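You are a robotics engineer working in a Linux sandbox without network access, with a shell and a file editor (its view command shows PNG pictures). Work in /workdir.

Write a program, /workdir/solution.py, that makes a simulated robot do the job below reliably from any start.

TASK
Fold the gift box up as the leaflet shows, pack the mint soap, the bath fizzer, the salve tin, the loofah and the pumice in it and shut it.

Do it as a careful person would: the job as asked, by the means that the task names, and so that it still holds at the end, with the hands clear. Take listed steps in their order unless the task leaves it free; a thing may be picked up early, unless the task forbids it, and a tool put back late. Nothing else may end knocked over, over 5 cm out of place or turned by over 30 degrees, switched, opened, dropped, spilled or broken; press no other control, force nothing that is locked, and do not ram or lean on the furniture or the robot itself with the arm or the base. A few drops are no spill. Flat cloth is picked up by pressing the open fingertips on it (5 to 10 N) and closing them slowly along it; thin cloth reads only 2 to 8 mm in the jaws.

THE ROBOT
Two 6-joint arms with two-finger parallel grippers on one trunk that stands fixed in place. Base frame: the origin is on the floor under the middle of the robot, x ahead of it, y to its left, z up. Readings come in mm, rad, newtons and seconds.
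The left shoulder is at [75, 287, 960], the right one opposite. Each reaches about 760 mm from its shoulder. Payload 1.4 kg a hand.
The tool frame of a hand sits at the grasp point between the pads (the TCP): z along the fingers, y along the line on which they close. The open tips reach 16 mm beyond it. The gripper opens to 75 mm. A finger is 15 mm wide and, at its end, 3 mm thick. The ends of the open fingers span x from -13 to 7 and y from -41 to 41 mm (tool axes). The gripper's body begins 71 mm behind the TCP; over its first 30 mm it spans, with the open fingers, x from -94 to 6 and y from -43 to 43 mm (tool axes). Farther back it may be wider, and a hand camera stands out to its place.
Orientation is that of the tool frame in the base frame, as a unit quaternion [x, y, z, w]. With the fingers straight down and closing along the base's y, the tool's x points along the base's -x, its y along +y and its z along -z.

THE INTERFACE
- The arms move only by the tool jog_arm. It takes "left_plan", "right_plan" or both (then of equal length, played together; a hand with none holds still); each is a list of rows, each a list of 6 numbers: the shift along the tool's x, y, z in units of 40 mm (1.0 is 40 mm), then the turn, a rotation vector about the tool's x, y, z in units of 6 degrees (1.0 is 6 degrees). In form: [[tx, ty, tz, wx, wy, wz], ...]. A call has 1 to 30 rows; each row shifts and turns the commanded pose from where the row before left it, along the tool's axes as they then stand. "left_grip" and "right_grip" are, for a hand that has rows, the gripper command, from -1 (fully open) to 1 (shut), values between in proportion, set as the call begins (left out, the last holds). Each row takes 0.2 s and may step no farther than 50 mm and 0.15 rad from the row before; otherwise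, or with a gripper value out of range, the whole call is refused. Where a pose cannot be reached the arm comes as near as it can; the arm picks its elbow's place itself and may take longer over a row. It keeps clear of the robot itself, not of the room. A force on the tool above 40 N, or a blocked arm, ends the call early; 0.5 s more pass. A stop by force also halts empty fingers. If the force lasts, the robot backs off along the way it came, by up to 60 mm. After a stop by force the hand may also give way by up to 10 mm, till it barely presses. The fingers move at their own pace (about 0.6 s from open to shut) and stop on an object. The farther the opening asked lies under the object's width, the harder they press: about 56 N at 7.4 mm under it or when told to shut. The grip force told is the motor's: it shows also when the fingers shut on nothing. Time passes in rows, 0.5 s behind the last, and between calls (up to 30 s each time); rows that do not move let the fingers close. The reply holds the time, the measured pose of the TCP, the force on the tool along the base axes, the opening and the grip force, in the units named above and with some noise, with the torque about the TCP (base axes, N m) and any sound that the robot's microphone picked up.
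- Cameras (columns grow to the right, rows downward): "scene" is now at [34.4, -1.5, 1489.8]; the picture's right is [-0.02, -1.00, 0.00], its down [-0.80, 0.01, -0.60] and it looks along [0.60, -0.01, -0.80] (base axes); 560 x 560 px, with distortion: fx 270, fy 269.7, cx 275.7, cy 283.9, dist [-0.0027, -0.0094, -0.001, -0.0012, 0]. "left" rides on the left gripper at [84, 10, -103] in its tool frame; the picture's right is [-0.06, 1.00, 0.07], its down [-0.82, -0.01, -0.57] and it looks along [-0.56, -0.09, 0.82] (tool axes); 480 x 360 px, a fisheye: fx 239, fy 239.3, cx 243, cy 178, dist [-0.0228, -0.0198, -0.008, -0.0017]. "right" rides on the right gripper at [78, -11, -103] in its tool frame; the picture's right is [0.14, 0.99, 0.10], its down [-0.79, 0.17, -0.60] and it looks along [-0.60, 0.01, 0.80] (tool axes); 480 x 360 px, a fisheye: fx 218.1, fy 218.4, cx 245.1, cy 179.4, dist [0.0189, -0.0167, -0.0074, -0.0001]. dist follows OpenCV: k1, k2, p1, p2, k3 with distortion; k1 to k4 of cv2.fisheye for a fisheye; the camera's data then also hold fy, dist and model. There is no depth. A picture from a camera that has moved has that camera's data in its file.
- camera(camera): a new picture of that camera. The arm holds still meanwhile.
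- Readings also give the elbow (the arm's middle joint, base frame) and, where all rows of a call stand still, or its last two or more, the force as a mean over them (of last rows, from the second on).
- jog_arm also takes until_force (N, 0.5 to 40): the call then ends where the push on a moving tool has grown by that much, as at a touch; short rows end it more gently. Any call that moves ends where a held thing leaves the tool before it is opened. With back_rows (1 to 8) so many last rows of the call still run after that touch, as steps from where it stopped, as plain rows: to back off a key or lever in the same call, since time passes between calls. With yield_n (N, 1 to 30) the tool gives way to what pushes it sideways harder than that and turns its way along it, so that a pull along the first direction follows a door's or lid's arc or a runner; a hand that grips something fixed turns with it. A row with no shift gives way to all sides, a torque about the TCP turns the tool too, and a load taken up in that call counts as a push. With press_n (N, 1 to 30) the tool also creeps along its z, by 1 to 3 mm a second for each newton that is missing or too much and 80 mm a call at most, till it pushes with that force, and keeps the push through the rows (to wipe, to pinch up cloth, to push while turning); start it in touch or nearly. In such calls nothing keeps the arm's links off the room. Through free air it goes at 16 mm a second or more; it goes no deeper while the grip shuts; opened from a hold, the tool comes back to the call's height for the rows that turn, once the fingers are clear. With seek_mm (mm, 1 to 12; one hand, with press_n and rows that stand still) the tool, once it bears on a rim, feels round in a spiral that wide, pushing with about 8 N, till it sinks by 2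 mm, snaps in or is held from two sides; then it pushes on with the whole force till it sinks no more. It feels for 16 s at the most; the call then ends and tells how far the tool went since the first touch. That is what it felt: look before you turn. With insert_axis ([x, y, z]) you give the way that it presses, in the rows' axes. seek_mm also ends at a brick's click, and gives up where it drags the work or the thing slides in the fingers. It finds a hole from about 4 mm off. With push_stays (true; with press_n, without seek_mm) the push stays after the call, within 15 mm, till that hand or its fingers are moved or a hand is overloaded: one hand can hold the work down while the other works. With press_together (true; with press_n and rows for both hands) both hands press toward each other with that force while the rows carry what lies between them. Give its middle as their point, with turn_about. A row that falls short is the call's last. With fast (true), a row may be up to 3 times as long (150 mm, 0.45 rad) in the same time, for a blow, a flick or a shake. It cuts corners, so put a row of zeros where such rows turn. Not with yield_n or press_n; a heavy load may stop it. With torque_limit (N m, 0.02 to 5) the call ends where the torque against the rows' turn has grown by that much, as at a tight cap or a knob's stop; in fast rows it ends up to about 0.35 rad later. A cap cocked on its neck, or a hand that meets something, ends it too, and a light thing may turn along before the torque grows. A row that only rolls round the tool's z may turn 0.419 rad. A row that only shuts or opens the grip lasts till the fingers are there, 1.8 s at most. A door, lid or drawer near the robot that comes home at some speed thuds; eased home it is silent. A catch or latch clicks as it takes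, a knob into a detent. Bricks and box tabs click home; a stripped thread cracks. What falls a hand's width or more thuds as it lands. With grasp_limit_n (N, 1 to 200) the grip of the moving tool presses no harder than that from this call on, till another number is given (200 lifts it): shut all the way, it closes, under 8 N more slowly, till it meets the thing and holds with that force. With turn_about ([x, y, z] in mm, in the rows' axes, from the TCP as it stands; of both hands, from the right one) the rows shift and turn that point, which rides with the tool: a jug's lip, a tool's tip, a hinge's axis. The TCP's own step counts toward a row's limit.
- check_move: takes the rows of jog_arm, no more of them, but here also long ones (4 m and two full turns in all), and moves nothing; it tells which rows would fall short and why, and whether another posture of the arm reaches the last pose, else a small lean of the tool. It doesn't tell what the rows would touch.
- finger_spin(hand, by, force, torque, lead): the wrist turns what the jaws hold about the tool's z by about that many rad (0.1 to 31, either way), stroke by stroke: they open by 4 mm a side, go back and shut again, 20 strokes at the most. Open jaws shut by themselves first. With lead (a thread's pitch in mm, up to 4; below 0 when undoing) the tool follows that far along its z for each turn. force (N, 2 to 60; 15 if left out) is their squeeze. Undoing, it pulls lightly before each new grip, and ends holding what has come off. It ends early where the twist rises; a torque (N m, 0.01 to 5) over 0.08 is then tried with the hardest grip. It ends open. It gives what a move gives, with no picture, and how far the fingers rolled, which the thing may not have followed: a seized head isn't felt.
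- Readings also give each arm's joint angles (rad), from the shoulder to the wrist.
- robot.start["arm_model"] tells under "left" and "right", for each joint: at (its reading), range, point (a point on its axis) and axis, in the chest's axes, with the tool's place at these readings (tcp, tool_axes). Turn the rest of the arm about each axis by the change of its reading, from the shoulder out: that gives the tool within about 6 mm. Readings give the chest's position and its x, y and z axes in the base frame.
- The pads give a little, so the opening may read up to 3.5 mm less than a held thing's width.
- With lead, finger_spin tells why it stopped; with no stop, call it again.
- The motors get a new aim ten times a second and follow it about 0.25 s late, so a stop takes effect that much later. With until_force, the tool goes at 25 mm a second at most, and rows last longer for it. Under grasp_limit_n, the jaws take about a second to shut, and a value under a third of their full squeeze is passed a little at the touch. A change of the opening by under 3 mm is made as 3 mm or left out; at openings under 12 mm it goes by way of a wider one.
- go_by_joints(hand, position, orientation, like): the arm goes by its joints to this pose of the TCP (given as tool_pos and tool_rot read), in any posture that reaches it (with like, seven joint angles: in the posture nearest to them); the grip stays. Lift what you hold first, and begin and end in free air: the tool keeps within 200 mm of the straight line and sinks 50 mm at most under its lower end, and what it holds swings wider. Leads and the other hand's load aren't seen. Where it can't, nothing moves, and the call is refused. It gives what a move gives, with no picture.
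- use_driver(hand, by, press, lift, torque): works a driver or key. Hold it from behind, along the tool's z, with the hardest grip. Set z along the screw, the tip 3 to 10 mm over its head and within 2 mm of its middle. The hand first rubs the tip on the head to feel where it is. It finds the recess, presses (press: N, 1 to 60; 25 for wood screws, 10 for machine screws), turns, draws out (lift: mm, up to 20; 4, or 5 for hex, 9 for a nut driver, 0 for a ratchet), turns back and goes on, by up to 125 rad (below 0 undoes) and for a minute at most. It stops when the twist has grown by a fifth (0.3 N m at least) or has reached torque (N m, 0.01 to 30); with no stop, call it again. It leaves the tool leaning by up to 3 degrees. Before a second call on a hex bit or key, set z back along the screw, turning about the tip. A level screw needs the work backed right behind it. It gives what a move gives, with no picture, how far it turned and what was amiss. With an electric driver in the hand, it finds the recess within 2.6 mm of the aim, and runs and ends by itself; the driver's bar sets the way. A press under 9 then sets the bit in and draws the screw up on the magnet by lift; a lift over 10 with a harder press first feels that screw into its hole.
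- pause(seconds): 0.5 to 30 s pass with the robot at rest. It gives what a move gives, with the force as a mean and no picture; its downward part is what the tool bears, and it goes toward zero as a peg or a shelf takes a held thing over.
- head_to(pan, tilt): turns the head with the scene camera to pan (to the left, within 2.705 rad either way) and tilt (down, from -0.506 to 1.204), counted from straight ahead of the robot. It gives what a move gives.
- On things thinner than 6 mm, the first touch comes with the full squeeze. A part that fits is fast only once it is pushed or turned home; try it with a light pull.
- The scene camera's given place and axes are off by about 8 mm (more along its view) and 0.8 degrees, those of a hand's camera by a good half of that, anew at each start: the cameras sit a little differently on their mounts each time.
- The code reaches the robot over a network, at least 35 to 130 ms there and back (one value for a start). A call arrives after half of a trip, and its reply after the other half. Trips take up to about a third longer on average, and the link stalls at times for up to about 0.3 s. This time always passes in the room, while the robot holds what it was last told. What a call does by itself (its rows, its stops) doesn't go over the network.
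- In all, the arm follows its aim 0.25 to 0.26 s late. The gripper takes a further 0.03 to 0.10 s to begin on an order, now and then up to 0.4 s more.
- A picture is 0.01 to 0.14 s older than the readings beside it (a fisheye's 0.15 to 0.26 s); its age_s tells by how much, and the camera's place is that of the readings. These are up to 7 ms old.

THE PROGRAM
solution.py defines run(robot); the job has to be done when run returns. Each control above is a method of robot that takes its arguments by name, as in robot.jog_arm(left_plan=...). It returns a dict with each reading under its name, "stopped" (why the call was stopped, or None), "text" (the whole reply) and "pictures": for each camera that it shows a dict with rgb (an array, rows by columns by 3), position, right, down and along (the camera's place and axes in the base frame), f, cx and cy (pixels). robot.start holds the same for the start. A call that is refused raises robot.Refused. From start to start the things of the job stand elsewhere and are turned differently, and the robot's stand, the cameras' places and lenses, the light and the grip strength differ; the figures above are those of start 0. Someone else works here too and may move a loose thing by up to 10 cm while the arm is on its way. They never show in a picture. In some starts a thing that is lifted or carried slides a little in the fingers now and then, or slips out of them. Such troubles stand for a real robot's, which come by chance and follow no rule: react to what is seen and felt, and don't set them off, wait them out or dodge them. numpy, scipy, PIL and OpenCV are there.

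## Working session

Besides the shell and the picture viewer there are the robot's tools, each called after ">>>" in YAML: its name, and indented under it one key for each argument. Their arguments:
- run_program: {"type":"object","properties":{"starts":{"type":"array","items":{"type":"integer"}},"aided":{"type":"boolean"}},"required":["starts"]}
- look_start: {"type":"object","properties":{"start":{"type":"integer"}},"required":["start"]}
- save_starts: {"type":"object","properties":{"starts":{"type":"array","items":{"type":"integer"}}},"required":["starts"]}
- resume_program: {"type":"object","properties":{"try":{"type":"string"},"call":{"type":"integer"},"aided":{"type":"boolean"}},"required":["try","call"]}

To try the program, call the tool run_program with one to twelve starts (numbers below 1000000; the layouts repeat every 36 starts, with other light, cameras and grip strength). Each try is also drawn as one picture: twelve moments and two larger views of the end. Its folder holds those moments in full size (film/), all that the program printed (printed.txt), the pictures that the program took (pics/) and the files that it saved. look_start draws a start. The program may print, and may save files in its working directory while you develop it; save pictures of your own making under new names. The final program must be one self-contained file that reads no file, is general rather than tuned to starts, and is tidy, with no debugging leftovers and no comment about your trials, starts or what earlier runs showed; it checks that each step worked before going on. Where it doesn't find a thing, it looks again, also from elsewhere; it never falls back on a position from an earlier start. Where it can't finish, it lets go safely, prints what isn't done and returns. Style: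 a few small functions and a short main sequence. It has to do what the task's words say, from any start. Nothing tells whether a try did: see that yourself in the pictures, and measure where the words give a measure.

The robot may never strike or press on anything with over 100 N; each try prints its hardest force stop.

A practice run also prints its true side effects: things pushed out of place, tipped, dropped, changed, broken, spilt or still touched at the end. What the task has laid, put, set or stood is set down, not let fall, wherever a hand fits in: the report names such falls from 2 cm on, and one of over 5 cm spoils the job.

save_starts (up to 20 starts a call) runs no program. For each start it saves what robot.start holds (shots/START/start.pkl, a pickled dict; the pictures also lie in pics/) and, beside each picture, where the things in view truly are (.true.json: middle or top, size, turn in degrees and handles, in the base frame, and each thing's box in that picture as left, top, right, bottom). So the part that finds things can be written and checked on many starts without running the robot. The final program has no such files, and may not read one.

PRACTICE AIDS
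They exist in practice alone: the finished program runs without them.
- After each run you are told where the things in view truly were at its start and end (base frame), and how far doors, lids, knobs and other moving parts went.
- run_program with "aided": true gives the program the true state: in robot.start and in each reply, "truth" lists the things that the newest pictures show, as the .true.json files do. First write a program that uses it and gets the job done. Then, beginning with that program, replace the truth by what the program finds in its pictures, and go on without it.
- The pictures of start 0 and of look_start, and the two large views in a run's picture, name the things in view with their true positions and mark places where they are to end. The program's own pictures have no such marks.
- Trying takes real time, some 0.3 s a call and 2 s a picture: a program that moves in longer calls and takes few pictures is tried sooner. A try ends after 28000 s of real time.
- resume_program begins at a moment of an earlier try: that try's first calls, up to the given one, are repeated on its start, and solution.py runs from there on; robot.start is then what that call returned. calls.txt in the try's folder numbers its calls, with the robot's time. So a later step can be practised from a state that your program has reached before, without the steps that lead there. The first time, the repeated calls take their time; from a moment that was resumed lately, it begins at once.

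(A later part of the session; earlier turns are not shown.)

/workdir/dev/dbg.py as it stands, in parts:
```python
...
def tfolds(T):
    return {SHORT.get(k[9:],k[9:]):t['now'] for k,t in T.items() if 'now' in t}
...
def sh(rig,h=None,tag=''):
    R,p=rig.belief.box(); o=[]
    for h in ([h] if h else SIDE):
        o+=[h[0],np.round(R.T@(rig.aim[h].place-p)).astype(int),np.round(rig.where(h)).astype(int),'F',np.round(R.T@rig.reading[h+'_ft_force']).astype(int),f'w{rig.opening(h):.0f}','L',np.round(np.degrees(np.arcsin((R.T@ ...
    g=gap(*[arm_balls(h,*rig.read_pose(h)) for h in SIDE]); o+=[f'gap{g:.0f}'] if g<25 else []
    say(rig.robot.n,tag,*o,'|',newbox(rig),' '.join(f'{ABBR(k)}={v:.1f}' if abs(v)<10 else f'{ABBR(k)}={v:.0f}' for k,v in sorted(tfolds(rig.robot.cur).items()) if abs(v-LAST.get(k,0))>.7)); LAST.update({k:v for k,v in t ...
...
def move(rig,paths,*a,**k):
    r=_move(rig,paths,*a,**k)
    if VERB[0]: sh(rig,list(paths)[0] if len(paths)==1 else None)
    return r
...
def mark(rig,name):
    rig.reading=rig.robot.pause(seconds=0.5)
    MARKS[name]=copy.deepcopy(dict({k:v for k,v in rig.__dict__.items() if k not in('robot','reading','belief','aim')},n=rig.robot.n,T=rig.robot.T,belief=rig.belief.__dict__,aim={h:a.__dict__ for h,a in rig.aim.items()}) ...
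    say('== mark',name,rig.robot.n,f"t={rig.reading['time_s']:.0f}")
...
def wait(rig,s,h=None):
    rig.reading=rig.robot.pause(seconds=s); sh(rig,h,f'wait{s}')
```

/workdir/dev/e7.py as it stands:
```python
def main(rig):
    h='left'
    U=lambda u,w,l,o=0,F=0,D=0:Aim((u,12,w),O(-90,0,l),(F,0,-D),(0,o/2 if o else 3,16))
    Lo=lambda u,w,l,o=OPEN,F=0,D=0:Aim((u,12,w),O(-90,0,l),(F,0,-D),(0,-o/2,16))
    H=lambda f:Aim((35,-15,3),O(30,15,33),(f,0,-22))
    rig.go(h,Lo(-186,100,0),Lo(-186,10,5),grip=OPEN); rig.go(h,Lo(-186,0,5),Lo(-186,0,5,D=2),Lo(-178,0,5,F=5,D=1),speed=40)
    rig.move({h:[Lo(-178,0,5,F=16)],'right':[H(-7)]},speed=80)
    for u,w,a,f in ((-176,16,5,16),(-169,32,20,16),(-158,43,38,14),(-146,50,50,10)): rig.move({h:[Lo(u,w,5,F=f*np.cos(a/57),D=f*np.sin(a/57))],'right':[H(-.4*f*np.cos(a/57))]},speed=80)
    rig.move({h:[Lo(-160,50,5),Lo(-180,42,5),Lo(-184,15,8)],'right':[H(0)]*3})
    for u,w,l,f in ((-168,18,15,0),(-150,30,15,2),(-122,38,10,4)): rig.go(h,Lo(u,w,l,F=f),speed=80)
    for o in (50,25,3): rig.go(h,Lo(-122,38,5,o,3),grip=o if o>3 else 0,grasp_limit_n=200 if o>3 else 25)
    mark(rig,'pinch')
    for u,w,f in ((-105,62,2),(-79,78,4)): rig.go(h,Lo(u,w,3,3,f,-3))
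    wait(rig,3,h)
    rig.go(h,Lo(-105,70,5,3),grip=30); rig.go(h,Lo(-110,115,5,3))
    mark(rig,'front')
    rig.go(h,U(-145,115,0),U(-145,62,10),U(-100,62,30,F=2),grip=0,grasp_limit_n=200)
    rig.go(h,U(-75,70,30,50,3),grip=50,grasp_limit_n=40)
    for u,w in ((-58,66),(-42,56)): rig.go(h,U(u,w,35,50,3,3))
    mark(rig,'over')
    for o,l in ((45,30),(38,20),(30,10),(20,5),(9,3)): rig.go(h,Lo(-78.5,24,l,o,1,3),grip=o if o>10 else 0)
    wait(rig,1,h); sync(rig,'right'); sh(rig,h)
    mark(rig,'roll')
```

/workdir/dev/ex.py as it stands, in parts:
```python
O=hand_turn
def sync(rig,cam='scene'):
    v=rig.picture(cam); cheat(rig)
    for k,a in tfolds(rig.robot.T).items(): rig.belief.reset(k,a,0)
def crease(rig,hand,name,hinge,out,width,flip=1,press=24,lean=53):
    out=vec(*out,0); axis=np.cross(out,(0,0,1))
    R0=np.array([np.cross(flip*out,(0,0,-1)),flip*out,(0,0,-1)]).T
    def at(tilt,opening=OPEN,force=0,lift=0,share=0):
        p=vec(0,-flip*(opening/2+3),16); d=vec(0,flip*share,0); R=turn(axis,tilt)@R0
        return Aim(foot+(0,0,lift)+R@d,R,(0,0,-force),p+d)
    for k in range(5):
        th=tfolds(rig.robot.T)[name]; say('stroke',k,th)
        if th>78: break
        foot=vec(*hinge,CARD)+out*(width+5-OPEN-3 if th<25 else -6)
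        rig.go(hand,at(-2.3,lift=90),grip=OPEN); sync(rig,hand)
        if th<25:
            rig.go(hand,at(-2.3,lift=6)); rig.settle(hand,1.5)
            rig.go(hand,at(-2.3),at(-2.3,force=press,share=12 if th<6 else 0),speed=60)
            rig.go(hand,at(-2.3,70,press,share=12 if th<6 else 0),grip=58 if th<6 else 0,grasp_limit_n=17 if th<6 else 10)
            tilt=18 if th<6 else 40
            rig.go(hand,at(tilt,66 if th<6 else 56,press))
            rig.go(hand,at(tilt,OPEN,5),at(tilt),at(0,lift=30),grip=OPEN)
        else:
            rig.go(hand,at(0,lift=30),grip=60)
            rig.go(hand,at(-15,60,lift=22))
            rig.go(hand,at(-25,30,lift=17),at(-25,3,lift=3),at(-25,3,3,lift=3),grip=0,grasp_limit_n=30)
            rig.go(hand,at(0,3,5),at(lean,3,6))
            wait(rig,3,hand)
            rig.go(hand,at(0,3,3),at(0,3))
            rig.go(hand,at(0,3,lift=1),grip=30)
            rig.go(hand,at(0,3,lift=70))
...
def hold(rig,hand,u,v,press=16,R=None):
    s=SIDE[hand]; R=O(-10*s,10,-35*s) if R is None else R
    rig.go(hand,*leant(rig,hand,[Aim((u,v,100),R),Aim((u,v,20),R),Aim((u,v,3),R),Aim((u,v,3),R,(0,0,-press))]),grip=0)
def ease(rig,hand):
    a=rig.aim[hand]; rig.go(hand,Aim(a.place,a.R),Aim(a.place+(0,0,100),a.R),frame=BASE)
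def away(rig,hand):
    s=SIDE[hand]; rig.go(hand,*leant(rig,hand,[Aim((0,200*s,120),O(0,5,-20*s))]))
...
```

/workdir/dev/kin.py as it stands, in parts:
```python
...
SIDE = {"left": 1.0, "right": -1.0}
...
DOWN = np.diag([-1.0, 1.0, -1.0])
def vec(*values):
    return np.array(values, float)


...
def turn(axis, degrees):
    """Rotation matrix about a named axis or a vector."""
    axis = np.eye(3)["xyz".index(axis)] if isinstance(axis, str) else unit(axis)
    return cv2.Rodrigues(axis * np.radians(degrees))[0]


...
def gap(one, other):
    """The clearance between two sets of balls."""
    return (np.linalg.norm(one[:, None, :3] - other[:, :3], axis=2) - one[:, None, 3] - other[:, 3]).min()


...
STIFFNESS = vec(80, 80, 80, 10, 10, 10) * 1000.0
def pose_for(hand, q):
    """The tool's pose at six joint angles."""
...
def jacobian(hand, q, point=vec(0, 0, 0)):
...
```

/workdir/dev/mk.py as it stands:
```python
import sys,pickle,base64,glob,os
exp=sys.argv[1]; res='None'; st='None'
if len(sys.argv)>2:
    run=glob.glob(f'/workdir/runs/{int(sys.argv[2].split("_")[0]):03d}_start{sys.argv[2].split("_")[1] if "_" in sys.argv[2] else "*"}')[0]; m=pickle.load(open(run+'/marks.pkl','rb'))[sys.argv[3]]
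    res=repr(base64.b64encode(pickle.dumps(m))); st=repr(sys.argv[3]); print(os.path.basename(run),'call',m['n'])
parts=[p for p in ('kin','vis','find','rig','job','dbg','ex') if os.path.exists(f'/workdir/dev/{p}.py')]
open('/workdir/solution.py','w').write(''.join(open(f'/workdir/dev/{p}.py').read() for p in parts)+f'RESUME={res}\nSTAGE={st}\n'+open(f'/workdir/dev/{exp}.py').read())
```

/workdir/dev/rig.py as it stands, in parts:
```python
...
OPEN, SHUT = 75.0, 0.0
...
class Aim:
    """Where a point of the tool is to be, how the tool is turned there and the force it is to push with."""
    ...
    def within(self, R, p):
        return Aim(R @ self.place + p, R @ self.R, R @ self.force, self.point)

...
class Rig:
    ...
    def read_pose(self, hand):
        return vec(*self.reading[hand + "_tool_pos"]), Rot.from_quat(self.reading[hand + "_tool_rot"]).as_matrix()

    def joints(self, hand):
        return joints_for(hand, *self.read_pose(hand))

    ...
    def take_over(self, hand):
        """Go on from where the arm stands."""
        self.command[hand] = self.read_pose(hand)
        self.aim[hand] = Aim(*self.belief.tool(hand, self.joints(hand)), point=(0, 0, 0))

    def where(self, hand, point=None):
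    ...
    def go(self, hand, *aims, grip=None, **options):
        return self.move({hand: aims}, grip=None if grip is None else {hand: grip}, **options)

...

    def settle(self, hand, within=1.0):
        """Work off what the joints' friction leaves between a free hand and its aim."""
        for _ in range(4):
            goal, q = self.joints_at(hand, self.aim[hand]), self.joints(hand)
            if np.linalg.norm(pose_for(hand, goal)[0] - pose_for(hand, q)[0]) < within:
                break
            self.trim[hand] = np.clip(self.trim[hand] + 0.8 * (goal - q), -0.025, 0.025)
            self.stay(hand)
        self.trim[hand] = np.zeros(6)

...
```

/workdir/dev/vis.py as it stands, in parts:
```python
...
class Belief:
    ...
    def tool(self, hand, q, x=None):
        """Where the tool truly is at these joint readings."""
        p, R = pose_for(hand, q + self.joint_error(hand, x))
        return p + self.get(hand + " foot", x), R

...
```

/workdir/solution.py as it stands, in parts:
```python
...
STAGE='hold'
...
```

>>> resume_program:
  try: "028_start27"
  call: 173
  aided: true

```text
start 27: the program ran to its end; ended at 308 s after 35 calls; force stops 0; side effects: gb is still touched; picture: runs/033_start27/film.png
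truly, at the start (base frame, mm): gift box middle [368.0, 120.0, 733.0], turned -84.0 degrees; mint soap middle [384.0, -274.0, 752.0], turned 57.0 degrees; gift box inside top [370.0, 121.0, 735.0], turned -84.0 degrees; bath fizzer middle [412.0, -210.0, 752.0], turned -143.0 degrees; salve tin middle [305.0, -267.0, 752.0], turned -82.0 degrees; loofah middle [333.0, -169.0, 753.0]; pumice middle [378.0, -97.0, 753.0], turned 0.0 degrees; gift box front wall middle [267.0, 110.0, 733.0], turned to -0.0 degrees (shut 90.0, open 0.0); gift box wall top middle [240.0, 107.0, 733.0], turned to -0.0 degrees (shut 90.0, open 0.0); gift box inner wall middle [212.0, 104.0, 733.0], turned to -0.0 degrees (shut 90.0, open 0.0); treats board middle [362.0, -198.0, 736.0], turned 159.0 degrees; gift box right front ear middle [279.0, -11.0, 733.0], turned to -0.0 degrees (shut 90.0, open 0.0); gift box right side middle [381.0, 0.0, 733.0], turned to 0.0 degrees (shut 90.0, open 0.0); gift box left front ear middle [253.0, 230.0, 733.0], turned to -0.0 degrees (shut 90.0, open 0.0); gift box left side middle [355.0, 241.0, 733.0], turned to 0.0 degrees (shut 90.0, open 0.0); gift box back wall middle [469.0, 131.0, 733.0], turned to -0.0 degrees (shut 90.0, open 0.0)
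truly, at the end (base frame, mm): gift box middle [422.0, 161.0, 733.0], turned -89.0 degrees; mint soap middle [384.0, -274.0, 752.0], turned 57.0 degrees; gift box inside top [424.0, 161.0, 735.0], turned -89.0 degrees; bath fizzer middle [412.0, -210.0, 752.0], turned -143.0 degrees; salve tin middle [305.0, -267.0, 752.0], turned -82.0 degrees; loofah middle [333.0, -169.0, 753.0]; pumice middle [378.0, -97.0, 753.0], turned 0.0 degrees; gift box front wall middle [321.0, 159.0, 733.0], turned to -0.0 degrees (shut 90.0, open 0.0); gift box wall top middle [293.0, 159.0, 735.0], turned to 22.0 degrees (shut 90.0, open 0.0); gift box inner wall middle [269.0, 158.0, 748.0], turned to 7.5 degrees (shut 90.0, open 0.0); gift box left front ear middle [348.0, 231.0, 762.0], turned to 89.2 degrees (shut 90.0, open 0.0); gift box right back ear middle [498.0, 84.0, 765.0], turned to 87.0 degrees (shut 90.0, open 0.0); gift box back wall middle [524.0, 163.0, 733.0], turned to 0.0 degrees (shut 90.0, open 0.0); gift box right side middle [424.0, 56.0, 757.0], turned to 70.8 degrees (shut 90.0, open 0.0); gift box right front ear middle [348.0, 83.0, 766.0], turned to 84.9 degrees (shut 90.0, open 0.0); gift box left back ear middle [499.0, 236.0, 762.0], turned to 80.1 degrees (shut 90.0, open 0.0)
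truly, parts that move: gift box front wall turns from 90 (shut) to 0 (open) degrees: -0 at the start, -0 to 2.1 on the way, -0 at the end; gift box wall top turns from 90 (shut) to 0 (open) degrees: -0 at the start, -0 to 24.8 on the way, 22 at the end; gift box inner wall turns from 90 (shut) to 0 (open) degrees: -0 at the start, -0 to 10.6 on the way, 7.5 at the end; gift box right front ear turns from 90 (shut) to 0 (open) degrees: -0 at the start, -0 to 85.1 on the way, 84.9 at the end; gift box right side turns from 90 (shut) to 0 (open) degrees: 0 at the start, 0 to 70.8 on the way, 70.8 at the end; gift box left front ear turns from 90 (shut) to 0 (open) degrees: -0 at the start, -0 to 89.4 on the way, 89.2 at the end; gift box left side turns from 90 (shut) to 0 (open) degrees: 0 at the start, 0 to 81.1 on the way, 81 at the end; gift box back wall turns from 90 (shut) to 0 (open) degrees: -0 at the start, -0 to -0 on the way, 0 at the end
```

```bash
cd /workdir; dev/L
```

```text
174 l [-186 12 10] [-187 9 11] F [0 0 1] w75 L [5 0] | [0 -4 -1] -0.6 lbe=80 lfe=89 rbe=87 rfe=85 rs=71
175 l [-178 12 0] [-179 11 2] F [-7 1 4] w75 L [5 0] | 
 !! 176 stopped stopped in row 5 (left hand): the arm was blocked (hand on something outside); the commanded pose is now the measured one
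176 l [-152 14 21] [-152 14 21] F [-1 -1 0] w75 L [3 1] r [34 -23 25] [34 -23 25] F [-8 -5 1] w0 L [-1 38] | [0 -3 -1] -0.6 
 !! 177 left hand out of reach, approached as far as the arm can row 11 (row 11: the arm would meet the other arm; short by 9.0 mm and 0.035 rad)
177 l [-137 13 31] [-137 13 31] F [-14 0 -1] w75 L [6 1] r [35 -15 3] [26 -20 -1] F [9 2 22] w0 L [-2 35] | [3 -3 -1] -0.6 front=2.1 inner=2.2 top=2.5
 !! 178 left hand out of reach, approached as far as the arm can row 1 (row 1: the arm would meet the other arm; short by 14.0 mm and 0.052 rad)
178 l [-136 13 32] [-136 13 32] F [-14 0 0] w75 L [6 1] r [35 -15 3] [26 -20 -1] F [4 -1 23] w0 L [-2 35] | 
 !! 179 left hand out of reach, approached as far as the arm can row 1 (row 1: the arm would meet the other arm; short by 14.0 mm and 0.035 rad)
179 l [-136 13 32] [-136 13 32] F [-14 1 0] w75 L [6 1] r [35 -15 3] [26 -20 -1] F [3 -2 22] w0 L [-2 35] | 
 !! 180 left hand out of reach, approached as far as the arm can row 1 (row 1: the arm would meet the other arm; short by 15.0 mm and 0.035 rad)
180 l [-136 14 32] [-136 14 32] F [-13 -1 0] w75 L [6 1] r [35 -15 3] [26 -20 -1] F [2 -2 23] w0 L [-2 35] | 
181 l [-184 12 15] [-171 14 17] F [-14 -1 6] w75 L [11 1] r [35 -15 3] [28 -21 -1] F [2 -2 24] w0 L [-1 34] | [4 -4 -1] -0.6 front=-0.0 inner=3.6 top=11
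182 l [-168 12 18] [-159 18 13] F [-13 0 5] w75 L [16 1] | [16 -5 -1] -2.6 inner=1.7 top=8.1
183 l [-150 12 30] [-138 18 34] F [-15 7 8] w75 L [19 1] | [28 -7 -1] -3.6 inner=11 top=25
184 l [-122 12 38] [-23 -33 90] F [-1 1 2] w75 L [35 -7] gap13 | ls=81 top=22
185 l [-122 12 38] [-22 -31 90] F [0 -1 0] w49 L [30 -7] gap16 | 
186 l [-122 12 38] [-22 -30 88] F [0 0 -3] w24 L [30 -7] gap21 | 
187 l [-122 12 38] [-24 -29 87] F [1 -1 2] w12 L [30 -7] gap22 | 
== mark pinch 188 t=284
189 l [-105 12 62] [-20 -24 117] F [-2 1 -2] w0 L [28 -6] gap24 | 
190 l [-79 12 78] [9 -26 149] F [0 1 -3] w0 L [30 -7] gap10 | 
191 wait3 l [-79 12 78] [10 -26 149] F [0 0 -1] w0 L [30 -7] gap10 | 
192 l [-105 12 70] [-36 -19 114] F [4 -3 -1] w30 L [26 -5] | 
193 l [-110 12 115] [-56 -15 150] F [0 -1 -2] w30 L [25 -6] | 
== mark front 194 t=292
195 l [-100 12 62] [-22 -26 117] F [1 0 3] w0 L [53 -5] | 
196 l [-75 12 70] [-1 -25 137] F [-1 1 2] w50 L [53 -5] | 
197 l [-58 12 66] [12 -23 128] F [0 1 2] w50 L [56 -5] | 
198 l [-42 12 56] [30 -23 123] F [-1 1 -1] w50 L [56 -5] | [27 -7 -1] -3.6 
== mark over 199 t=298
200 l [-78 12 24] [3 -25 75] F [-1 0 0] w45 L [50 -5] gap22 | 
201 l [-78 12 24] [4 -24 76] F [0 -1 -2] w38 L [42 -5] gap18 | 
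 !! 202 left hand out of reach, approached as far as the arm can row 1 (row 1: the arm would meet the other arm; short by 2.0 mm and 0.07 rad)
202 l [7 -22 100] [7 -22 100] F [0 0 0] w31 L [42 -5] gap18 | 
203 l [-78 12 24] [-74 8 24] F [1 1 0] w20 L [6 -1] gap9 | inner=7.5
204 l [-78 12 24] [-72 8 24] F [0 0 -1] w0 L [4 -1] gap8 | 
205 wait1 l [-78 12 24] [-72 8 24] F [0 -1 1] w0 L [4 -1] gap8 | 
207 l [-105 12 24] [-98 8 24] F [0 0 0] w0 L [4 -1] gap8 | [2 -2 -1] -0.6 
== mark roll 208 t=308
```

```bash
cd /workdir
python3 - <<'E'
s=open('dev/rig.py').read()
s=s.replace('''        self.command[hand] = self.read_pose(hand)
        self.aim[hand] = Aim(*self.belief.tool(hand, self.joints(hand)), point=(0, 0, 0))
''','''        push = -vec(*self.reading[hand + "_ft_force"])
        loaded = np.linalg.norm(push) > 6
        self.command[hand] = self.felt_command(hand) if loaded else self.read_pose(hand)
        self.aim[hand] = Aim(*self.belief.tool(hand, self.joints(hand)), push * loaded, (0, 0, 0))

    def felt_command(self, hand):
        """The pose that the motors are pulling toward, going by their torques."""
        q, load = self.joints(hand), np.r_[self.reading[hand + "_ft_force"], 1000 * vec(*self.reading[hand + "_wrist_torque"])]
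        return pose_for(hand, q - jacobian(hand, q).T @ load / STIFFNESS)
''')
s=s.replace('''    def settle(''','''    def grip(self, hand, opening, limit=200):
        """Set the fingers and wait for them."""
        self.reading = self.robot.jog_arm(**{hand + "_plan": [[0.0] * 6], hand + "_grip": 1 - 2 * opening / OPEN},
                                          grasp_limit_n=limit)

    def settle(''')
open('dev/rig.py','w').write(s)
s=open('dev/dbg.py').read()
s=s.replace("    g=gap(","    o+=[f'DESYNC{h[0]}{d:.0f}' for h in SIDE for d in [np.linalg.norm(rig.felt_command(h)[0]-rig.command[h][0])] if d>DES[0]]\n    g=gap(").replace("LOG=[];","LOG=[]; DES=[15];")
open('dev/dbg.py','w').write(s)
s=open('dev/ex.py').read()
s=s.replace("th=tfolds(rig.robot.T)[name];","th=sum(tfolds(rig.robot.T)[n] for n in name.split('+'));").replace("lean=53):","lean=53,first=18):").replace("tilt=18 if","tilt=first if")
s=s.replace("            rig.go(hand,at(0,3,5),at(lean,3,6))","            if not lean: rig.grip(hand,0,30); rig.go(hand,at(0,3,lift=3)); return\n            rig.go(hand,at(0,3,5),at(lean,3,6))")
open('dev/ex.py','w').write(s)
s=open('dev/e7.py').read()
a=s.index("    H=lambda"); b=s.index("    wait(rig,3,h)")
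s=s[:a]+'''    DES[0]=5
    ease(rig,'right'); away(rig,'right')
    crease(rig,h,'top+inner',(-129,12),(-1,0),49.6,-1,lean=0,first=28)
    hold(rig,"right",35,-15,18,O(30,15,33))
    mark(rig,'pinch')
    for u,w,f in ((-116,32,1),(-98,52,3),(-79,62,4)): rig.go(h,Lo(u,w,3,3,f,-3))
'''+s[b:]
s=s.replace("Lo(-105,70,5,3)","Lo(-105,55,5,3)")
open('dev/e7.py','w').write(s)
E
python3 dev/mk.py e7 28_27 hold
```

```text
028_start27 call 173
```

>>> resume_program:
  try: "028_start27"
  call: 173
  aided: true

```text
start 27: the program ran to its end; ended at 359 s after 78 calls; force stops 1, the hardest at 46 N; side effects: gb is still touched; gb roll is still touched; gb inner is still touched; picture: runs/034_start27/film.png
truly, at the start (base frame, mm): gift box middle [368.0, 120.0, 733.0], turned -84.0 degrees; mint soap middle [384.0, -274.0, 752.0], turned 57.0 degrees; gift box inside top [370.0, 121.0, 735.0], turned -84.0 degrees; bath fizzer middle [412.0, -210.0, 752.0], turned -143.0 degrees; salve tin middle [305.0, -267.0, 752.0], turned -82.0 degrees; loofah middle [333.0, -169.0, 753.0]; pumice middle [378.0, -97.0, 753.0], turned 0.0 degrees; gift box front wall middle [267.0, 110.0, 733.0], turned to -0.0 degrees (shut 90.0, open 0.0); gift box wall top middle [240.0, 107.0, 733.0], turned to -0.0 degrees (shut 90.0, open 0.0); gift box inner wall middle [212.0, 104.0, 733.0], turned to -0.0 degrees (shut 90.0, open 0.0); treats board middle [362.0, -198.0, 736.0], turned 159.0 degrees; gift box right front ear middle [279.0, -11.0, 733.0], turned to -0.0 degrees (shut 90.0, open 0.0); gift box right side middle [381.0, 0.0, 733.0], turned to 0.0 degrees (shut 90.0, open 0.0); gift box left front ear middle [253.0, 230.0, 733.0], turned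 to -0.0 degrees (shut 90.0, open 0.0); gift box left side middle [355.0, 241.0, 733.0], turned to 0.0 degrees (shut 90.0, open 0.0); gift box back wall middle [469.0, 131.0, 733.0], turned to -0.0 degrees (shut 90.0, open 0.0)
truly, at the end (base frame, mm): gift box middle [415.0, 161.0, 733.0], turned -90.0 degrees; gift box inside top [417.0, 161.0, 735.0], turned -90.0 degrees; loofah middle [333.0, -169.0, 753.0]; pumice middle [378.0, -97.0, 753.0], turned 0.0 degrees; gift box wall top middle [343.0, 160.0, 785.0], turned to 45.8 degrees (shut 90.0, open 0.0); gift box inner wall middle [369.0, 160.0, 784.0], turned to 49.7 degrees (shut 90.0, open 0.0); gift box front wall middle [339.0, 160.0, 758.0], turned to 92.0 degrees (shut 90.0, open 0.0); gift box right back ear middle [490.0, 89.0, 761.0], turned to 86.5 degrees (shut 90.0, open 0.0); gift box left front ear middle [351.0, 232.0, 761.0], turned to 110.0 degrees (shut 90.0, open 0.0); gift box right side middle [416.0, 61.0, 758.0], turned to 83.8 degrees (shut 90.0, open 0.0); gift box back wall middle [516.0, 161.0, 733.0], turned to 0.0 degrees (shut 90.0, open 0.0); gift box right front ear middle [351.0, 89.0, 761.0], turned to 107.8 degrees (shut 90.0, open 0.0); gift box left back ear middle [493.0, 233.0, 760.0], turned to 79.9 degrees (shut 90.0, open 0.0); gift box left side middle [414.0, 260.0, 758.0], turned to 84.1 degrees (shut 90.0, open 0.0); gift box lid middle [612.0, 162.0, 733.0], turned to -0.0 degrees (shut 90.0, open 0.0); gift box right lid wing middle [616.0, 51.0, 733.0], turned to 0.0 degrees (shut 90.0, open 0.0)
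truly, parts that move: gift box front wall turns from 90 (shut) to 0 (open) degrees: -0 at the start, -1 to 93.2 on the way, 92 at the end; gift box wall top turns from 90 (shut) to 0 (open) degrees: -0 at the start, -0 to 51.6 on the way, 45.8 at the end; gift box inner wall turns from 90 (shut) to 0 (open) degrees: -0 at the start, -0 to 49.7 on the way, 49.7 at the end; gift box right front ear turns from 90 (shut) to 0 (open) degrees: -0 at the start, -0 to 111.1 on the way, 107.8 at the end; gift box right side turns from 90 (shut) to 0 (open) degrees: 0 at the start, 0 to 92 on the way, 83.8 at the end; gift box left front ear turns from 90 (shut) to 0 (open) degrees: -0 at the start, -0 to 111.7 on the way, 110 at the end; gift box left side turns from 90 (shut) to 0 (open) degrees: 0 at the start, 0 to 84.1 on the way, 84.1 at the end; gift box back wall turns from 90 (shut) to 0 (open) degrees: -0 at the start, -0 to -0 on the way, 0 at the end
```

```bash
cd /workdir; dev/L
```

```text
174 r [35 -15 103] [34 -17 96] F [-5 -3 -1] w0 L [1 37] DESYNCl10 DESYNCr36 | [0 -3 -1] -0.6 lbe=80 lfe=89 ls=81 rbe=87 rfe=85 rs=71
175 r [0 -200 120] [-1 -198 117] F [7 2 0] w0 L [5 20] DESYNCl6 DESYNCr50 | 
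stroke 0 0.0
176 l [-106 12 93] [-107 11 94] F [-2 2 1] w75 L [2 0] DESYNCl24 DESYNCr7 | 
179 l [-106 12 9] [-106 10 10] F [0 0 2] w75 L [2 0] DESYNCr6 | [1 -2 -1] -0.6 
180 l [-106 12 9] [-106 11 9] F [0 -2 0] w75 L [2 0] DESYNCl9 DESYNCr10 | 
 !! 181 left hand out of reach, approached as far as the arm can row 4 (row 4: the arm would meet the robot's body; short by 6.0 mm and 0.017 rad)
181 l [-149 10 18] [-149 10 18] F [-1 1 15] w74 L [2 0] DESYNCr10 | 
 !! 182 left hand out of reach, approached as far as the arm can row 1 (row 1: the arm would meet the robot's body; short by 19.0 mm and 0.07 rad)
182 l [-149 10 18] [-149 10 18] F [-1 0 16] w70 L [2 0] DESYNCr7 | 
183 l [-106 12 3] [-111 10 0] F [-2 2 24] w56 L [-29 0] DESYNCl14 DESYNCr11 | [3 -2 -1] -0.6 inner=1.6 rfe=111 rs=83 top=6.5
184 l [-106 12 33] [-109 14 29] F [3 -1 -1] w75 L [-1 1] DESYNCl24 DESYNCr12 | [5 -2 -1] -0.6 rfe=85 rs=81
stroke 1 8.1
185 l [-106 12 93] [-108 14 89] F [0 -1 -1] w75 L [1 1] DESYNCl10 DESYNCr13 | 
188 l [-106 12 9] [-109 13 9] F [0 -1 1] w75 L [2 0] DESYNCl9 DESYNCr6 | [1 -2 -1] -0.6 
189 l [-106 12 9] [-107 14 8] F [0 -1 1] w75 L [2 1] DESYNCl9 DESYNCr13 | 
190 l [-106 12 9] [-107 13 7] F [0 0 -2] w75 L [2 0] DESYNCr16 | 
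191 l [-106 12 9] [-106 13 8] F [0 0 -1] w75 L [2 0] DESYNCr27 | 
192 l [-106 12 9] [-105 12 9] F [-1 -1 1] w75 L [2 0] DESYNCl6 DESYNCr6 | 
 !! 193 left hand out of reach, approached as far as the arm can row 5 (row 5: the arm would meet the robot's body; short by 10.0 mm and 0.035 rad)
193 l [-149 12 18] [-149 12 18] F [2 1 15] w75 L [2 0] DESYNCr18 | 
 !! 194 left hand out of reach, approached as far as the arm can row 1 (row 1: the arm would meet the robot's body; short by 21.0 mm and 0.087 rad)
194 l [-149 12 18] [-149 12 18] F [0 1 15] w70 L [2 0] DESYNCr12 | 
195 l [-106 12 3] [-113 13 6] F [-4 5 28] w54 L [-42 -2] DESYNCl14 DESYNCr6 | [2 -6 -1] -1.6 front=1.5 inner=17 rfe=100 rs=92 top=41
196 l [-106 12 33] [-117 26 29] F [3 -2 -2] w75 L [-3 3] DESYNCl42 DESYNCr12 | [1 -5 -1] -1.6 front=-0.0 inner=2.1 rfe=82 rs=81 top=15
stroke 2 17.5
197 l [-106 12 93] [-115 24 87] F [0 1 -3] w75 L [-1 3] DESYNCl12 DESYNCr20 | 
200 l [-106 12 9] [-116 25 9] F [0 1 1] w75 L [0 3] DESYNCl8 DESYNCr14 | [2 -2 -1] -0.6 
201 l [-106 12 9] [-112 21 7] F [-2 2 1] w75 L [1 2] DESYNCr7 | 
202 l [-106 12 9] [-110 18 8] F [1 -1 -2] w75 L [1 1] DESYNCl28 DESYNCr14 | 
203 l [-106 12 9] [-111 18 8] F [1 2 1] w75 L [1 1] DESYNCl16 DESYNCr14 | 
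204 l [-106 12 9] [-109 17 10] F [-2 2 1] w75 L [1 1] DESYNCl7 DESYNCr14 | 
 !! 205 left hand out of reach, approached as far as the arm can row 5 (row 5: the arm would meet the robot's body; short by 11.0 mm and 0.035 rad)
205 l [-155 20 19] [-155 20 19] F [0 -1 12] w75 L [0 2] DESYNCr15 | 
 !! 206 left hand out of reach, approached as far as the arm can row 1 (row 1: the arm would meet the robot's body; short by 21.0 mm and 0.105 rad)
206 l [-152 20 19] [-152 20 19] F [-1 1 10] w61 L [1 2] DESYNCr10 | [0 -2 -1] -0.6 
207 l [-106 12 3] [-119 23 0] F [-1 1 27] w44 L [-43 0] DESYNCl15 | [4 -6 -1] -3.6 inner=25 rs=87 top=42
208 l [-106 12 33] [-117 27 28] F [2 0 -1] w75 L [-3 3] DESYNCl27 DESYNCr17 | [3 -3 0] -3.6 front=-1.0 inner=6.6 rfe=77 rs=80 top=16
stroke 3 22.799999999999997
209 l [-106 12 93] [-117 24 87] F [1 0 -3] w75 L [-1 3] DESYNCl18 DESYNCr11 | 
212 l [-106 12 9] [-118 26 7] F [-1 2 2] w75 L [0 3] DESYNCr14 | [2 -2 0] -0.6 
213 l [-106 12 9] [-112 19 8] F [-1 0 0] w75 L [1 1] DESYNCl12 DESYNCr12 | 
214 l [-106 12 9] [-110 17 8] F [-1 0 -1] w75 L [1 1] DESYNCl12 DESYNCr18 | 
215 l [-106 12 9] [-110 16 8] F [0 2 1] w75 L [1 1] DESYNCl9 DESYNCr14 | 
216 l [-106 12 9] [-110 16 8] F [-1 -1 -1] w75 L [1 1] DESYNCl23 DESYNCr16 | 
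 !! 217 left hand out of reach, approached as far as the arm can row 5 (row 5: the arm would meet the robot's body; short by 11.0 mm and 0.035 rad)
217 l [-157 21 19] [-157 21 19] F [-1 -2 13] w75 L [0 2] DESYNCr13 | [2 -2 -1] -0.6 front=-0.0
 !! 218 left hand out of reach, approached as far as the arm can row 1 (row 1: the arm would meet the robot's body; short by 23.0 mm and 0.122 rad)
218 l [-153 22 19] [-153 22 19] F [0 -1 9] w60 L [1 2] DESYNCr12 | [0 -2 -1] -0.6 
219 l [-106 12 3] [-119 21 -1] F [-5 4 20] w45 L [-43 1] DESYNCl19 DESYNCr7 | [3 -3 -1] -0.6 inner=23 rbe=87 rfe=75 top=48
220 l [-106 12 33] [-105 11 29] F [2 -1 0] w75 L [0 -1] DESYNCl13 DESYNCr9 | [7 -4 -1] -0.6 inner=7.5 top=22
stroke 4 29.9
221 l [-123 12 93] [-124 12 88] F [2 -1 -2] w75 L [2 -1] DESYNCl15 DESYNCr14 | 
224 l [-123 12 33] [-122 10 32] F [-3 1 2] w60 L [1 -1] DESYNCl26 DESYNCr11 | [2 -2 -1] -0.6 
225 l [-123 12 25] [-122 10 24] F [-1 2 2] w60 L [15 -1] DESYNCl17 DESYNCr12 | 
 !! 226 stopped stopped in row 4 (left hand): the force on the tool passed its limit at 46 N (the readings are from after the stop); the commanded pose is now the measured one
226 l [-148 10 25] [-148 10 25] F [0 -1 -1] w40 L [21 0] DESYNCl5 | [5 -2 -1] -0.6 inner=8.4 lfe=89
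228 l [-123 12 6] [-120 9 19] F [-4 -2 12] w2 L [1 0] DESYNCl14 | [10 0 -1] 0.4 inner=36 top=52
229 r [35 -15 3] [35 -19 2] F [-1 0 19] w0 L [-2 35] DESYNCl6 DESYNCr6 | 
== mark pinch 230 t=334
231 l [-116 12 32] [-121 11 30] F [-5 0 -1] w2 L [2 0] DESYNCl21 DESYNCr6 | front=12 inner=28 top=48
232 l [-98 12 52] [-109 13 50] F [-5 -1 -2] w2 L [1 0] DESYNCr13 | [11 1 -1] 0.4 front=36 inner=19 top=35
233 l [-79 12 62] [-89 13 66] F [-4 -1 1] w2 L [1 0] DESYNCl13 DESYNCr7 gap14 | [12 1 -1] -0.6 front=64 inner=7.0 rfe=82 rs=77 top=19
234 wait3 l [-79 12 62] [-89 13 65] F [-6 -1 2] w2 L [1 0] DESYNCr9 gap14 | 
235 l [-105 12 55] [-106 11 53] F [-2 2 0] w30 L [4 -1] DESYNCl22 DESYNCr25 | front=34 inner=17 top=27
236 l [-110 12 115] [-110 12 112] F [-1 2 -1] w30 L [5 -1] DESYNCl16 DESYNCr16 | 
== mark front 237 t=344
238 l [-100 12 62] [-96 11 65] F [0 0 0] w0 L [31 0] DESYNCr12 | front=51 inner=20 top=33
239 l [-75 12 70] [-70 13 73] F [-2 0 0] w49 L [31 0] DESYNCr10 | front=73 rfe=85 top=34
240 l [-58 12 66] [-56 13 68] F [-1 -1 3] w50 L [36 -1] DESYNCl10 DESYNCr7 | front=82 inner=25 rfe=89 top=43
241 l [-42 12 56] [-42 13 62] F [-11 4 12] w49 L [36 0] DESYNCl27 DESYNCr18 | front=93 inner=30 lfe=112 rfe=106 rs=79 top=44
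== mark over 242 t=350
243 l [-78 12 24] [-79 13 34] F [-14 2 15] w44 L [33 1] DESYNCl26 DESYNCr18 | inner=33 lfe=110 rfe=108 rs=81 top=47
244 l [-78 12 24] [-75 13 42] F [-13 1 21] w38 L [23 2] DESYNCl14 DESYNCr8 | inner=35 top=48
245 l [-78 12 24] [-69 12 49] F [-11 1 21] w29 L [14 2] DESYNCl26 DESYNCr11 gap15 | inner=36 rfe=109 rs=82 top=49
246 l [-78 12 24] [-64 12 51] F [-9 0 22] w23 L [10 2] DESYNCl16 DESYNCr6 gap4 | inner=42 rs=82 top=47
247 l [-78 12 24] [-59 12 52] F [-7 0 23] w22 L [9 2] DESYNCl14 DESYNCr10 gap2 | front=92 inner=47 top=45
248 wait1 l [-78 12 24] [-60 12 52] F [-7 -1 24] w20 L [8 2] DESYNCr5 gap3 | inner=48 rs=83
250 l [-89 9 24] [-71 9 52] F [-7 -1 24] w20 L [8 2] DESYNCl7 DESYNCr14 gap3 | [2 -2 -1] -0.6 inner=49
== mark roll 251 t=359
```

```bash
cd /workdir
cat >> dev/ex.py <<'E'
def wall(s,u,a,lift=0,F=(0,0,0),r=11,ahead=8):
    T=turn('x',s*(a-90)); return Aim(vec(u,s*96.5,1.5+lift)+T@vec(0,0,r),T@O(0,ahead),F)
def vise(rig,hand,u,a=80):
    s=SIDE[hand]
    rig.go(hand,wall(s,u,a,r=90),wall(s,u,a),grip=36); rig.grip(hand,0)
E
cat > dev/e7.py <<'E'
def main(rig):
    h='left'; V=30; DES[0]=45
    U=lambda u,w,l,o=0,F=0,D=0:Aim((u,V,w),O(-90,0,l),(F,0,-D),(0,o/2 if o else 3,16))
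    Lo=lambda u,w,l,o=OPEN,F=0,D=0:Aim((u,V,w),O(-90,0,l),(F,0,-D),(0,-o/2,16))
    ease(rig,h); away(rig,h); vise(rig,'right',20,75)
    rig.go('right',wall(-1,20,72,35)); sync(rig,'scene') if 0 else None
    rig.go(h,Lo(-190,100,0),Lo(-190,4,8),grip=OPEN)
    mark(rig,'lifted')
    rig.go(h,Lo(-175,3,15,F=5),speed=60)
    W=lambda f=5:wall(-1,20,90,0,(-f,0,-8))
    rig.move({h:[Lo(-174,3,15,F=5)],'right':[W()]},speed=60)
    for u,w,l,f in ((-165,27,20,4),(-148,45,25,4),(-122,55,25,4),(-92,62,15,4)): rig.go(h,Lo(u,w,l,F=f),speed=80)
    mark(rig,'up')
    for o in (50,25,3): rig.go(h,Lo(-92,62,5,o,4),grip=o if o>3 else 0)
    rig.grip(h,0)
    rig.go(h,Lo(-100,54,-25,3)); rig.go(h,Lo(-108,42,-55,3)); wait(rig,2,h)
    rig.go(h,Lo(-112,45,-5,3)); rig.grip(h,30); rig.go(h,Lo(-112,110,0,3))
    mark(rig,'front')
    rig.grip(h,0); rig.go(h,U(-135,110,0),U(-135,66,10),U(-100,68,30,F=1))
    rig.go(h,U(-80,74,30,50,1,1),grip=50)
    for u,w,d in ((-66,66,4),(-58,52,8),(-46,46,10)): rig.go(h,U(u,w,35,50,1,d))
    mark(rig,'over')
    for o,l in ((45,28),(38,17),(30,8),(20,3),(9,0)): rig.go(h,Lo(-78.5,24,l,o,1,6),grip=o if o>10 else 0)
    wait(rig,1,h); sync(rig,'right'); sh(rig,h)
    mark(rig,'roll')
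E
python3 dev/mk.py e7 26_27 ears
```

```text
026_start27 call 169
```

>>> resume_program:
  try: "026_start27"
  call: 169
  aided: true

```text
start 27: the program ran to its end; ended at 302 s after 41 calls; force stops 0; side effects: gb right side is still touched; picture: runs/035_start27/film.png
truly, at the start (base frame, mm): gift box middle [368.0, 120.0, 733.0], turned -84.0 degrees; mint soap middle [384.0, -274.0, 752.0], turned 57.0 degrees; gift box inside top [370.0, 121.0, 735.0], turned -84.0 degrees; bath fizzer middle [412.0, -210.0, 752.0], turned -143.0 degrees; salve tin middle [305.0, -267.0, 752.0], turned -82.0 degrees; loofah middle [333.0, -169.0, 753.0]; pumice middle [378.0, -97.0, 753.0], turned 0.0 degrees; gift box front wall middle [267.0, 110.0, 733.0], turned to -0.0 degrees (shut 90.0, open 0.0); gift box wall top middle [240.0, 107.0, 733.0], turned to -0.0 degrees (shut 90.0, open 0.0); gift box inner wall middle [212.0, 104.0, 733.0], turned to -0.0 degrees (shut 90.0, open 0.0); treats board middle [362.0, -198.0, 736.0], turned 159.0 degrees; gift box right front ear middle [279.0, -11.0, 733.0], turned to -0.0 degrees (shut 90.0, open 0.0); gift box right side middle [381.0, 0.0, 733.0], turned to 0.0 degrees (shut 90.0, open 0.0); gift box left front ear middle [253.0, 230.0, 733.0], turned to -0.0 degrees (shut 90.0, open 0.0); gift box left side middle [355.0, 241.0, 733.0], turned to 0.0 degrees (shut 90.0, open 0.0); gift box back wall middle [469.0, 131.0, 733.0], turned to -0.0 degrees (shut 90.0, open 0.0)
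truly, at the end (base frame, mm): gift box middle [398.0, 159.0, 733.0], turned -88.0 degrees; mint soap middle [384.0, -274.0, 752.0], turned 57.0 degrees; gift box inside top [400.0, 159.0, 735.0], turned -88.0 degrees; bath fizzer middle [412.0, -210.0, 752.0], turned -143.0 degrees; salve tin middle [305.0, -267.0, 752.0], turned -82.0 degrees; loofah middle [333.0, -169.0, 753.0]; pumice middle [378.0, -97.0, 753.0], turned 0.0 degrees; gift box right side middle [401.0, 63.0, 758.0], turned to 92.0 degrees (shut 90.0, open 0.0); gift box left front ear middle [322.0, 228.0, 762.0], turned to 89.4 degrees (shut 90.0, open 0.0); gift box right back ear middle [475.0, 93.0, 757.0], turned to 87.3 degrees (shut 90.0, open 0.0); gift box front wall middle [302.0, 156.0, 749.0], turned to 38.6 degrees (shut 90.0, open 0.0); gift box wall top middle [280.0, 155.0, 766.0], turned to 0.1 degrees (shut 90.0, open 0.0); gift box left side middle [395.0, 259.0, 758.0], turned to 81.0 degrees (shut 90.0, open 0.0); gift box right front ear middle [326.0, 90.0, 757.0], turned to 88.5 degrees (shut 90.0, open 0.0); gift box inner wall middle [259.0, 154.0, 783.0], turned to 0.1 degrees (shut 90.0, open 0.0); gift box back wall middle [499.0, 162.0, 734.0], turned to 1.2 degrees (shut 90.0, open 0.0)
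truly, parts that move: gift box front wall turns from 90 (shut) to 0 (open) degrees: -0 at the start, -1.7 to 90.5 on the way, 38.6 at the end; gift box wall top turns from 90 (shut) to 0 (open) degrees: -0 at the start, -5.3 to 12.4 on the way, 0.1 at the end; gift box inner wall turns from 90 (shut) to 0 (open) degrees: -0 at the start, -9.5 to 10.5 on the way, 0.1 at the end; gift box right front ear turns from 90 (shut) to 0 (open) degrees: -0 at the start, -0 to 90 on the way, 88.5 at the end; gift box right side turns from 90 (shut) to 0 (open) degrees: 0 at the start, 0 to 92 on the way, 92 at the end; gift box left front ear turns from 90 (shut) to 0 (open) degrees: -0 at the start, -0 to 90.3 on the way, 89.4 at the end; gift box left side turns from 90 (shut) to 0 (open) degrees: 0 at the start, 0 to 81.1 on the way, 81 at the end; gift box back wall turns from 90 (shut) to 0 (open) degrees: -0 at the start, -0.4 to 3.5 on the way, 1.2 at the end
```

```bash
cd /workdir; dev/L
```

```text
170 l [5 20 103] [2 18 99] F [2 0 -2] w0 L [1 -36] | [1 -3 -1] -0.6 lbe=80 lfe=89 ls=81 rbe=87 rfe=85 rs=71
171 l [0 200 120] [1 197 121] F [-1 -1 0] w0 L [5 -20] | 
172 r [20 -99 12] [19 -101 13] F [-2 -2 2] w36 L [8 15] | 
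174 r [20 -100 47] [18 -101 41] F [1 1 -2] w2 L [8 17] | [-1 0 15] -0.6 tilt6 rs=67
175 l [-190 30 4] [-191 29 5] F [0 0 2] w75 L [8 0] | [0 -1 13] -0.6 tilt8 back=1.6 front=-1.7 rs=66
== mark lifted 176 t=266
177 l [-175 30 3] [-163 28 5] F [-3 0 -4] w75 L [18 0] | [14 -6 14] -2.6 tilt7 back=-0.1 front=0.2
178 l [-174 30 3] [-163 28 4] F [-2 1 0] w75 L [18 0] r [20 -96 12] [20 -107 14] F [9 2 8] w2 L [7 -1] gap21 | [13 -11 -1] -4.6 back=3.5 front=4.2 inner=1.7 rs=92 top=2.1
179 l [-165 30 27] [-158 27 26] F [-1 0 -6] w75 L [21 0] | front=12 inner=6.0 top=7.0
180 l [-148 30 45] [-149 28 42] F [-3 -2 -2] w75 L [25 0] | front=18 inner=10 top=11
181 l [-122 30 55] [-124 29 54] F [-4 1 1] w75 L [24 -1] | front=35 rfe=88 top=12
 !! 182 left hand out of reach, approached as far as the arm can row 3 (row 3: the arm would meet the other arm; short by 7.0 mm and 0.035 rad)
182 l [-60 26 90] [-60 26 90] F [-5 1 1] w75 L [19 -1] gap14 | front=64 inner=4.0 rfe=89 top=6.3
== mark up 183 t=274
 !! 184 left hand out of reach, approached as far as the arm can row 1 (row 1: the arm would meet the other arm; short by 9.0 mm and 0.07 rad)
184 l [-58 26 90] [-58 26 90] F [-5 2 0] w61 L [19 0] gap13 | front=72 inner=3.3 top=5.4
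 !! 185 left hand out of reach, approached as far as the arm can row 1 (row 1: the arm would meet the other arm; short by 3.0 mm and 0.07 rad)
185 l [-58 26 90] [-58 26 90] F [-1 -3 -1] w41 L [19 -1] gap12 | [13 -11 0] -4.6 front=81
 !! 186 left hand out of reach, approached as far as the arm can row 1 (row 1: the arm would meet the other arm; short by 5.0 mm and 0.07 rad)
186 l [-57 25 90] [-57 25 90] F [0 -1 -1] w22 L [19 -1] gap11 | front=90 lfe=90 rfe=90
 !! 188 left hand out of reach, approached as far as the arm can row 1 (row 1: the arm would meet the other arm; short by 5.0 mm and 0.105 rad)
188 l [-69 27 87] [-69 27 87] F [-6 -1 4] w2 L [15 0] gap14 | [13 -10 -1] -4.6 inner=-9.5 top=-5.1
 !! 189 left hand out of reach, approached as far as the arm can row 1 (row 1: the arm would meet the other arm; short by 6.0 mm and 0.122 rad)
189 l [-69 27 87] [-69 27 87] F [-6 -1 3] w2 L [15 0] gap14 | 
190 wait2 l [-69 27 87] [-69 27 87] F [-6 -2 2] w2 L [15 0] gap14 | 
 !! 191 left hand out of reach, approached as far as the arm can row 1 (row 1: the arm would meet the other arm; short by 18.0 mm and 0.122 rad)
191 l [-69 28 86] [-69 28 86] F [-5 -2 3] w2 L [15 0] gap14 | 
193 l [-112 30 110] [-91 23 112] F [2 -1 0] w30 L [6 -2] gap9 | [9 -10 -1] -3.6 back=2.5 front=50 inner=1.4 lfe=89 rfe=88 top=1.6
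== mark front 194 t=286
196 l [-100 30 68] [-68 19 78] F [1 -1 1] w0 L [37 -1] gap21 | [4 -8 -1] -2.6 back=1.4
197 l [-80 30 74] [-52 21 83] F [0 -1 -1] w50 L [36 -1] gap15 | 
198 l [-66 30 66] [-45 21 67] F [0 0 2] w50 L [38 -1] gap1 | front=42 inner=0.6 top=0.7
199 l [-58 30 52] [-46 25 44] F [-1 0 4] w50 L [36 -1] gap-5 | front=29
200 l [-46 30 46] [-37 24 37] F [-2 1 6] w49 L [35 -2] gap-9 | front=27
== mark over 201 t=293
202 l [-78 30 24] [-58 22 21] F [0 -1 -2] w45 L [31 -1] gap-6 | front=39
203 l [-78 30 24] [-53 19 26] F [-1 1 -1] w38 L [23 -2] gap-11 | [3 -7 -1] -2.6 
 !! 204 left hand out of reach, approached as far as the arm can row 1 (row 1: the arm would meet the other arm; short by 2.0 mm and 0.07 rad)
204 l [-41 20 48] [-41 20 48] F [-1 0 0] w30 L [23 -2] gap-11 | 
 !! 205 left hand out of reach, approached as far as the arm can row 1 (row 1: the arm would meet the other arm; short by 13.0 mm and 0.122 rad)
205 l [-42 20 48] [-42 20 48] F [-1 1 0] w20 L [23 -2] gap-11 | 
 !! 206 left hand out of reach, approached as far as the arm can row 1 (row 1: the arm would meet the other arm; short by 12.0 mm and 0.105 rad)
206 l [-42 20 48] [-42 20 48] F [0 -1 0] w0 L [23 -2] gap-11 | 
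207 wait1 l [-42 20 48] [-42 20 48] F [0 -1 0] w0 L [23 -2] gap-11 | 
209 l [-44 24 48] [-44 24 48] F [0 1 0] w0 L [23 -1] gap-11 | [2 -2 -1] -0.6 
== mark roll 210 t=302
```

```bash
cd /workdir; cat >> dev/ex.py <<'E'
def pitched(aim,u,deg,lift=0):
    T=turn('y',deg); p=vec(u,0,0); return aim.within(T,p-T@p+(0,0,lift))
E
cat > dev/e7.py <<'E'
def main(rig):
    h='left'; V=12; DES[0]=45
    U=lambda u,w,l,o=0,F=0,D=0:Aim((u,V,w),O(-90,0,l),(F,0,-D),(0,o/2 if o else 3,16))
    Lo=lambda u,w,l,o=OPEN,F=0,D=0:Aim((u,V,w),O(-90,0,l),(F,0,-D),(0,-o/2,16))
    if STAGE=='ears':
        ease(rig,h); G=wall(1,-35,84,ahead=-18,r=10)
        rig.go(h,wall(1,-35,84,r=90,ahead=-18),G,grip=30); rig.grip(h,0)
        for d in (15,30,48): rig.go(h,pitched(G,-76.5,-d,d/6))
        wait(rig,2,h); rig.go(h,G); rig.grip(h,30); rig.go(h,wall(1,-35,84,r=110,ahead=-10)); sync(rig); away(rig,h)
        hold(rig,"right",35,-15,18,O(30,15,33))
        mark(rig,'hold')
    rig.go(h,U(-120,110,0).within(np.eye(3),vec(0,140,0)),U(-182,110,-6),U(-182,18,-2),grip=0)
    for u,w,l,f in ((-168,30,5,3),(-148,50,15,3),(-120,62,25,3),(-100,64,30,3)): rig.go(h,U(u,w,l,F=f),speed=80)
    rig.go(h,U(-75,76,30,50,3),grip=50)
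    rig.go(h,U(-55,72,35,50,6,5))
    mark(rig,'front')
    for u,w,d in ((-66,66,6),(-58,52,8),(-46,46,10)): rig.go(h,U(u,w,35,50,1,d))
    mark(rig,'over')
    for o,l in ((45,28),(38,17),(30,8),(20,3),(9,0)): rig.go(h,Lo(-78.5,24,l,o,1,6),grip=o if o>10 else 0)
    wait(rig,1,h); sync(rig,'right'); sh(rig,h)
    mark(rig,'roll')
E
python3 dev/mk.py e7 26_27 ears
```

```text
026_start27 call 169
```

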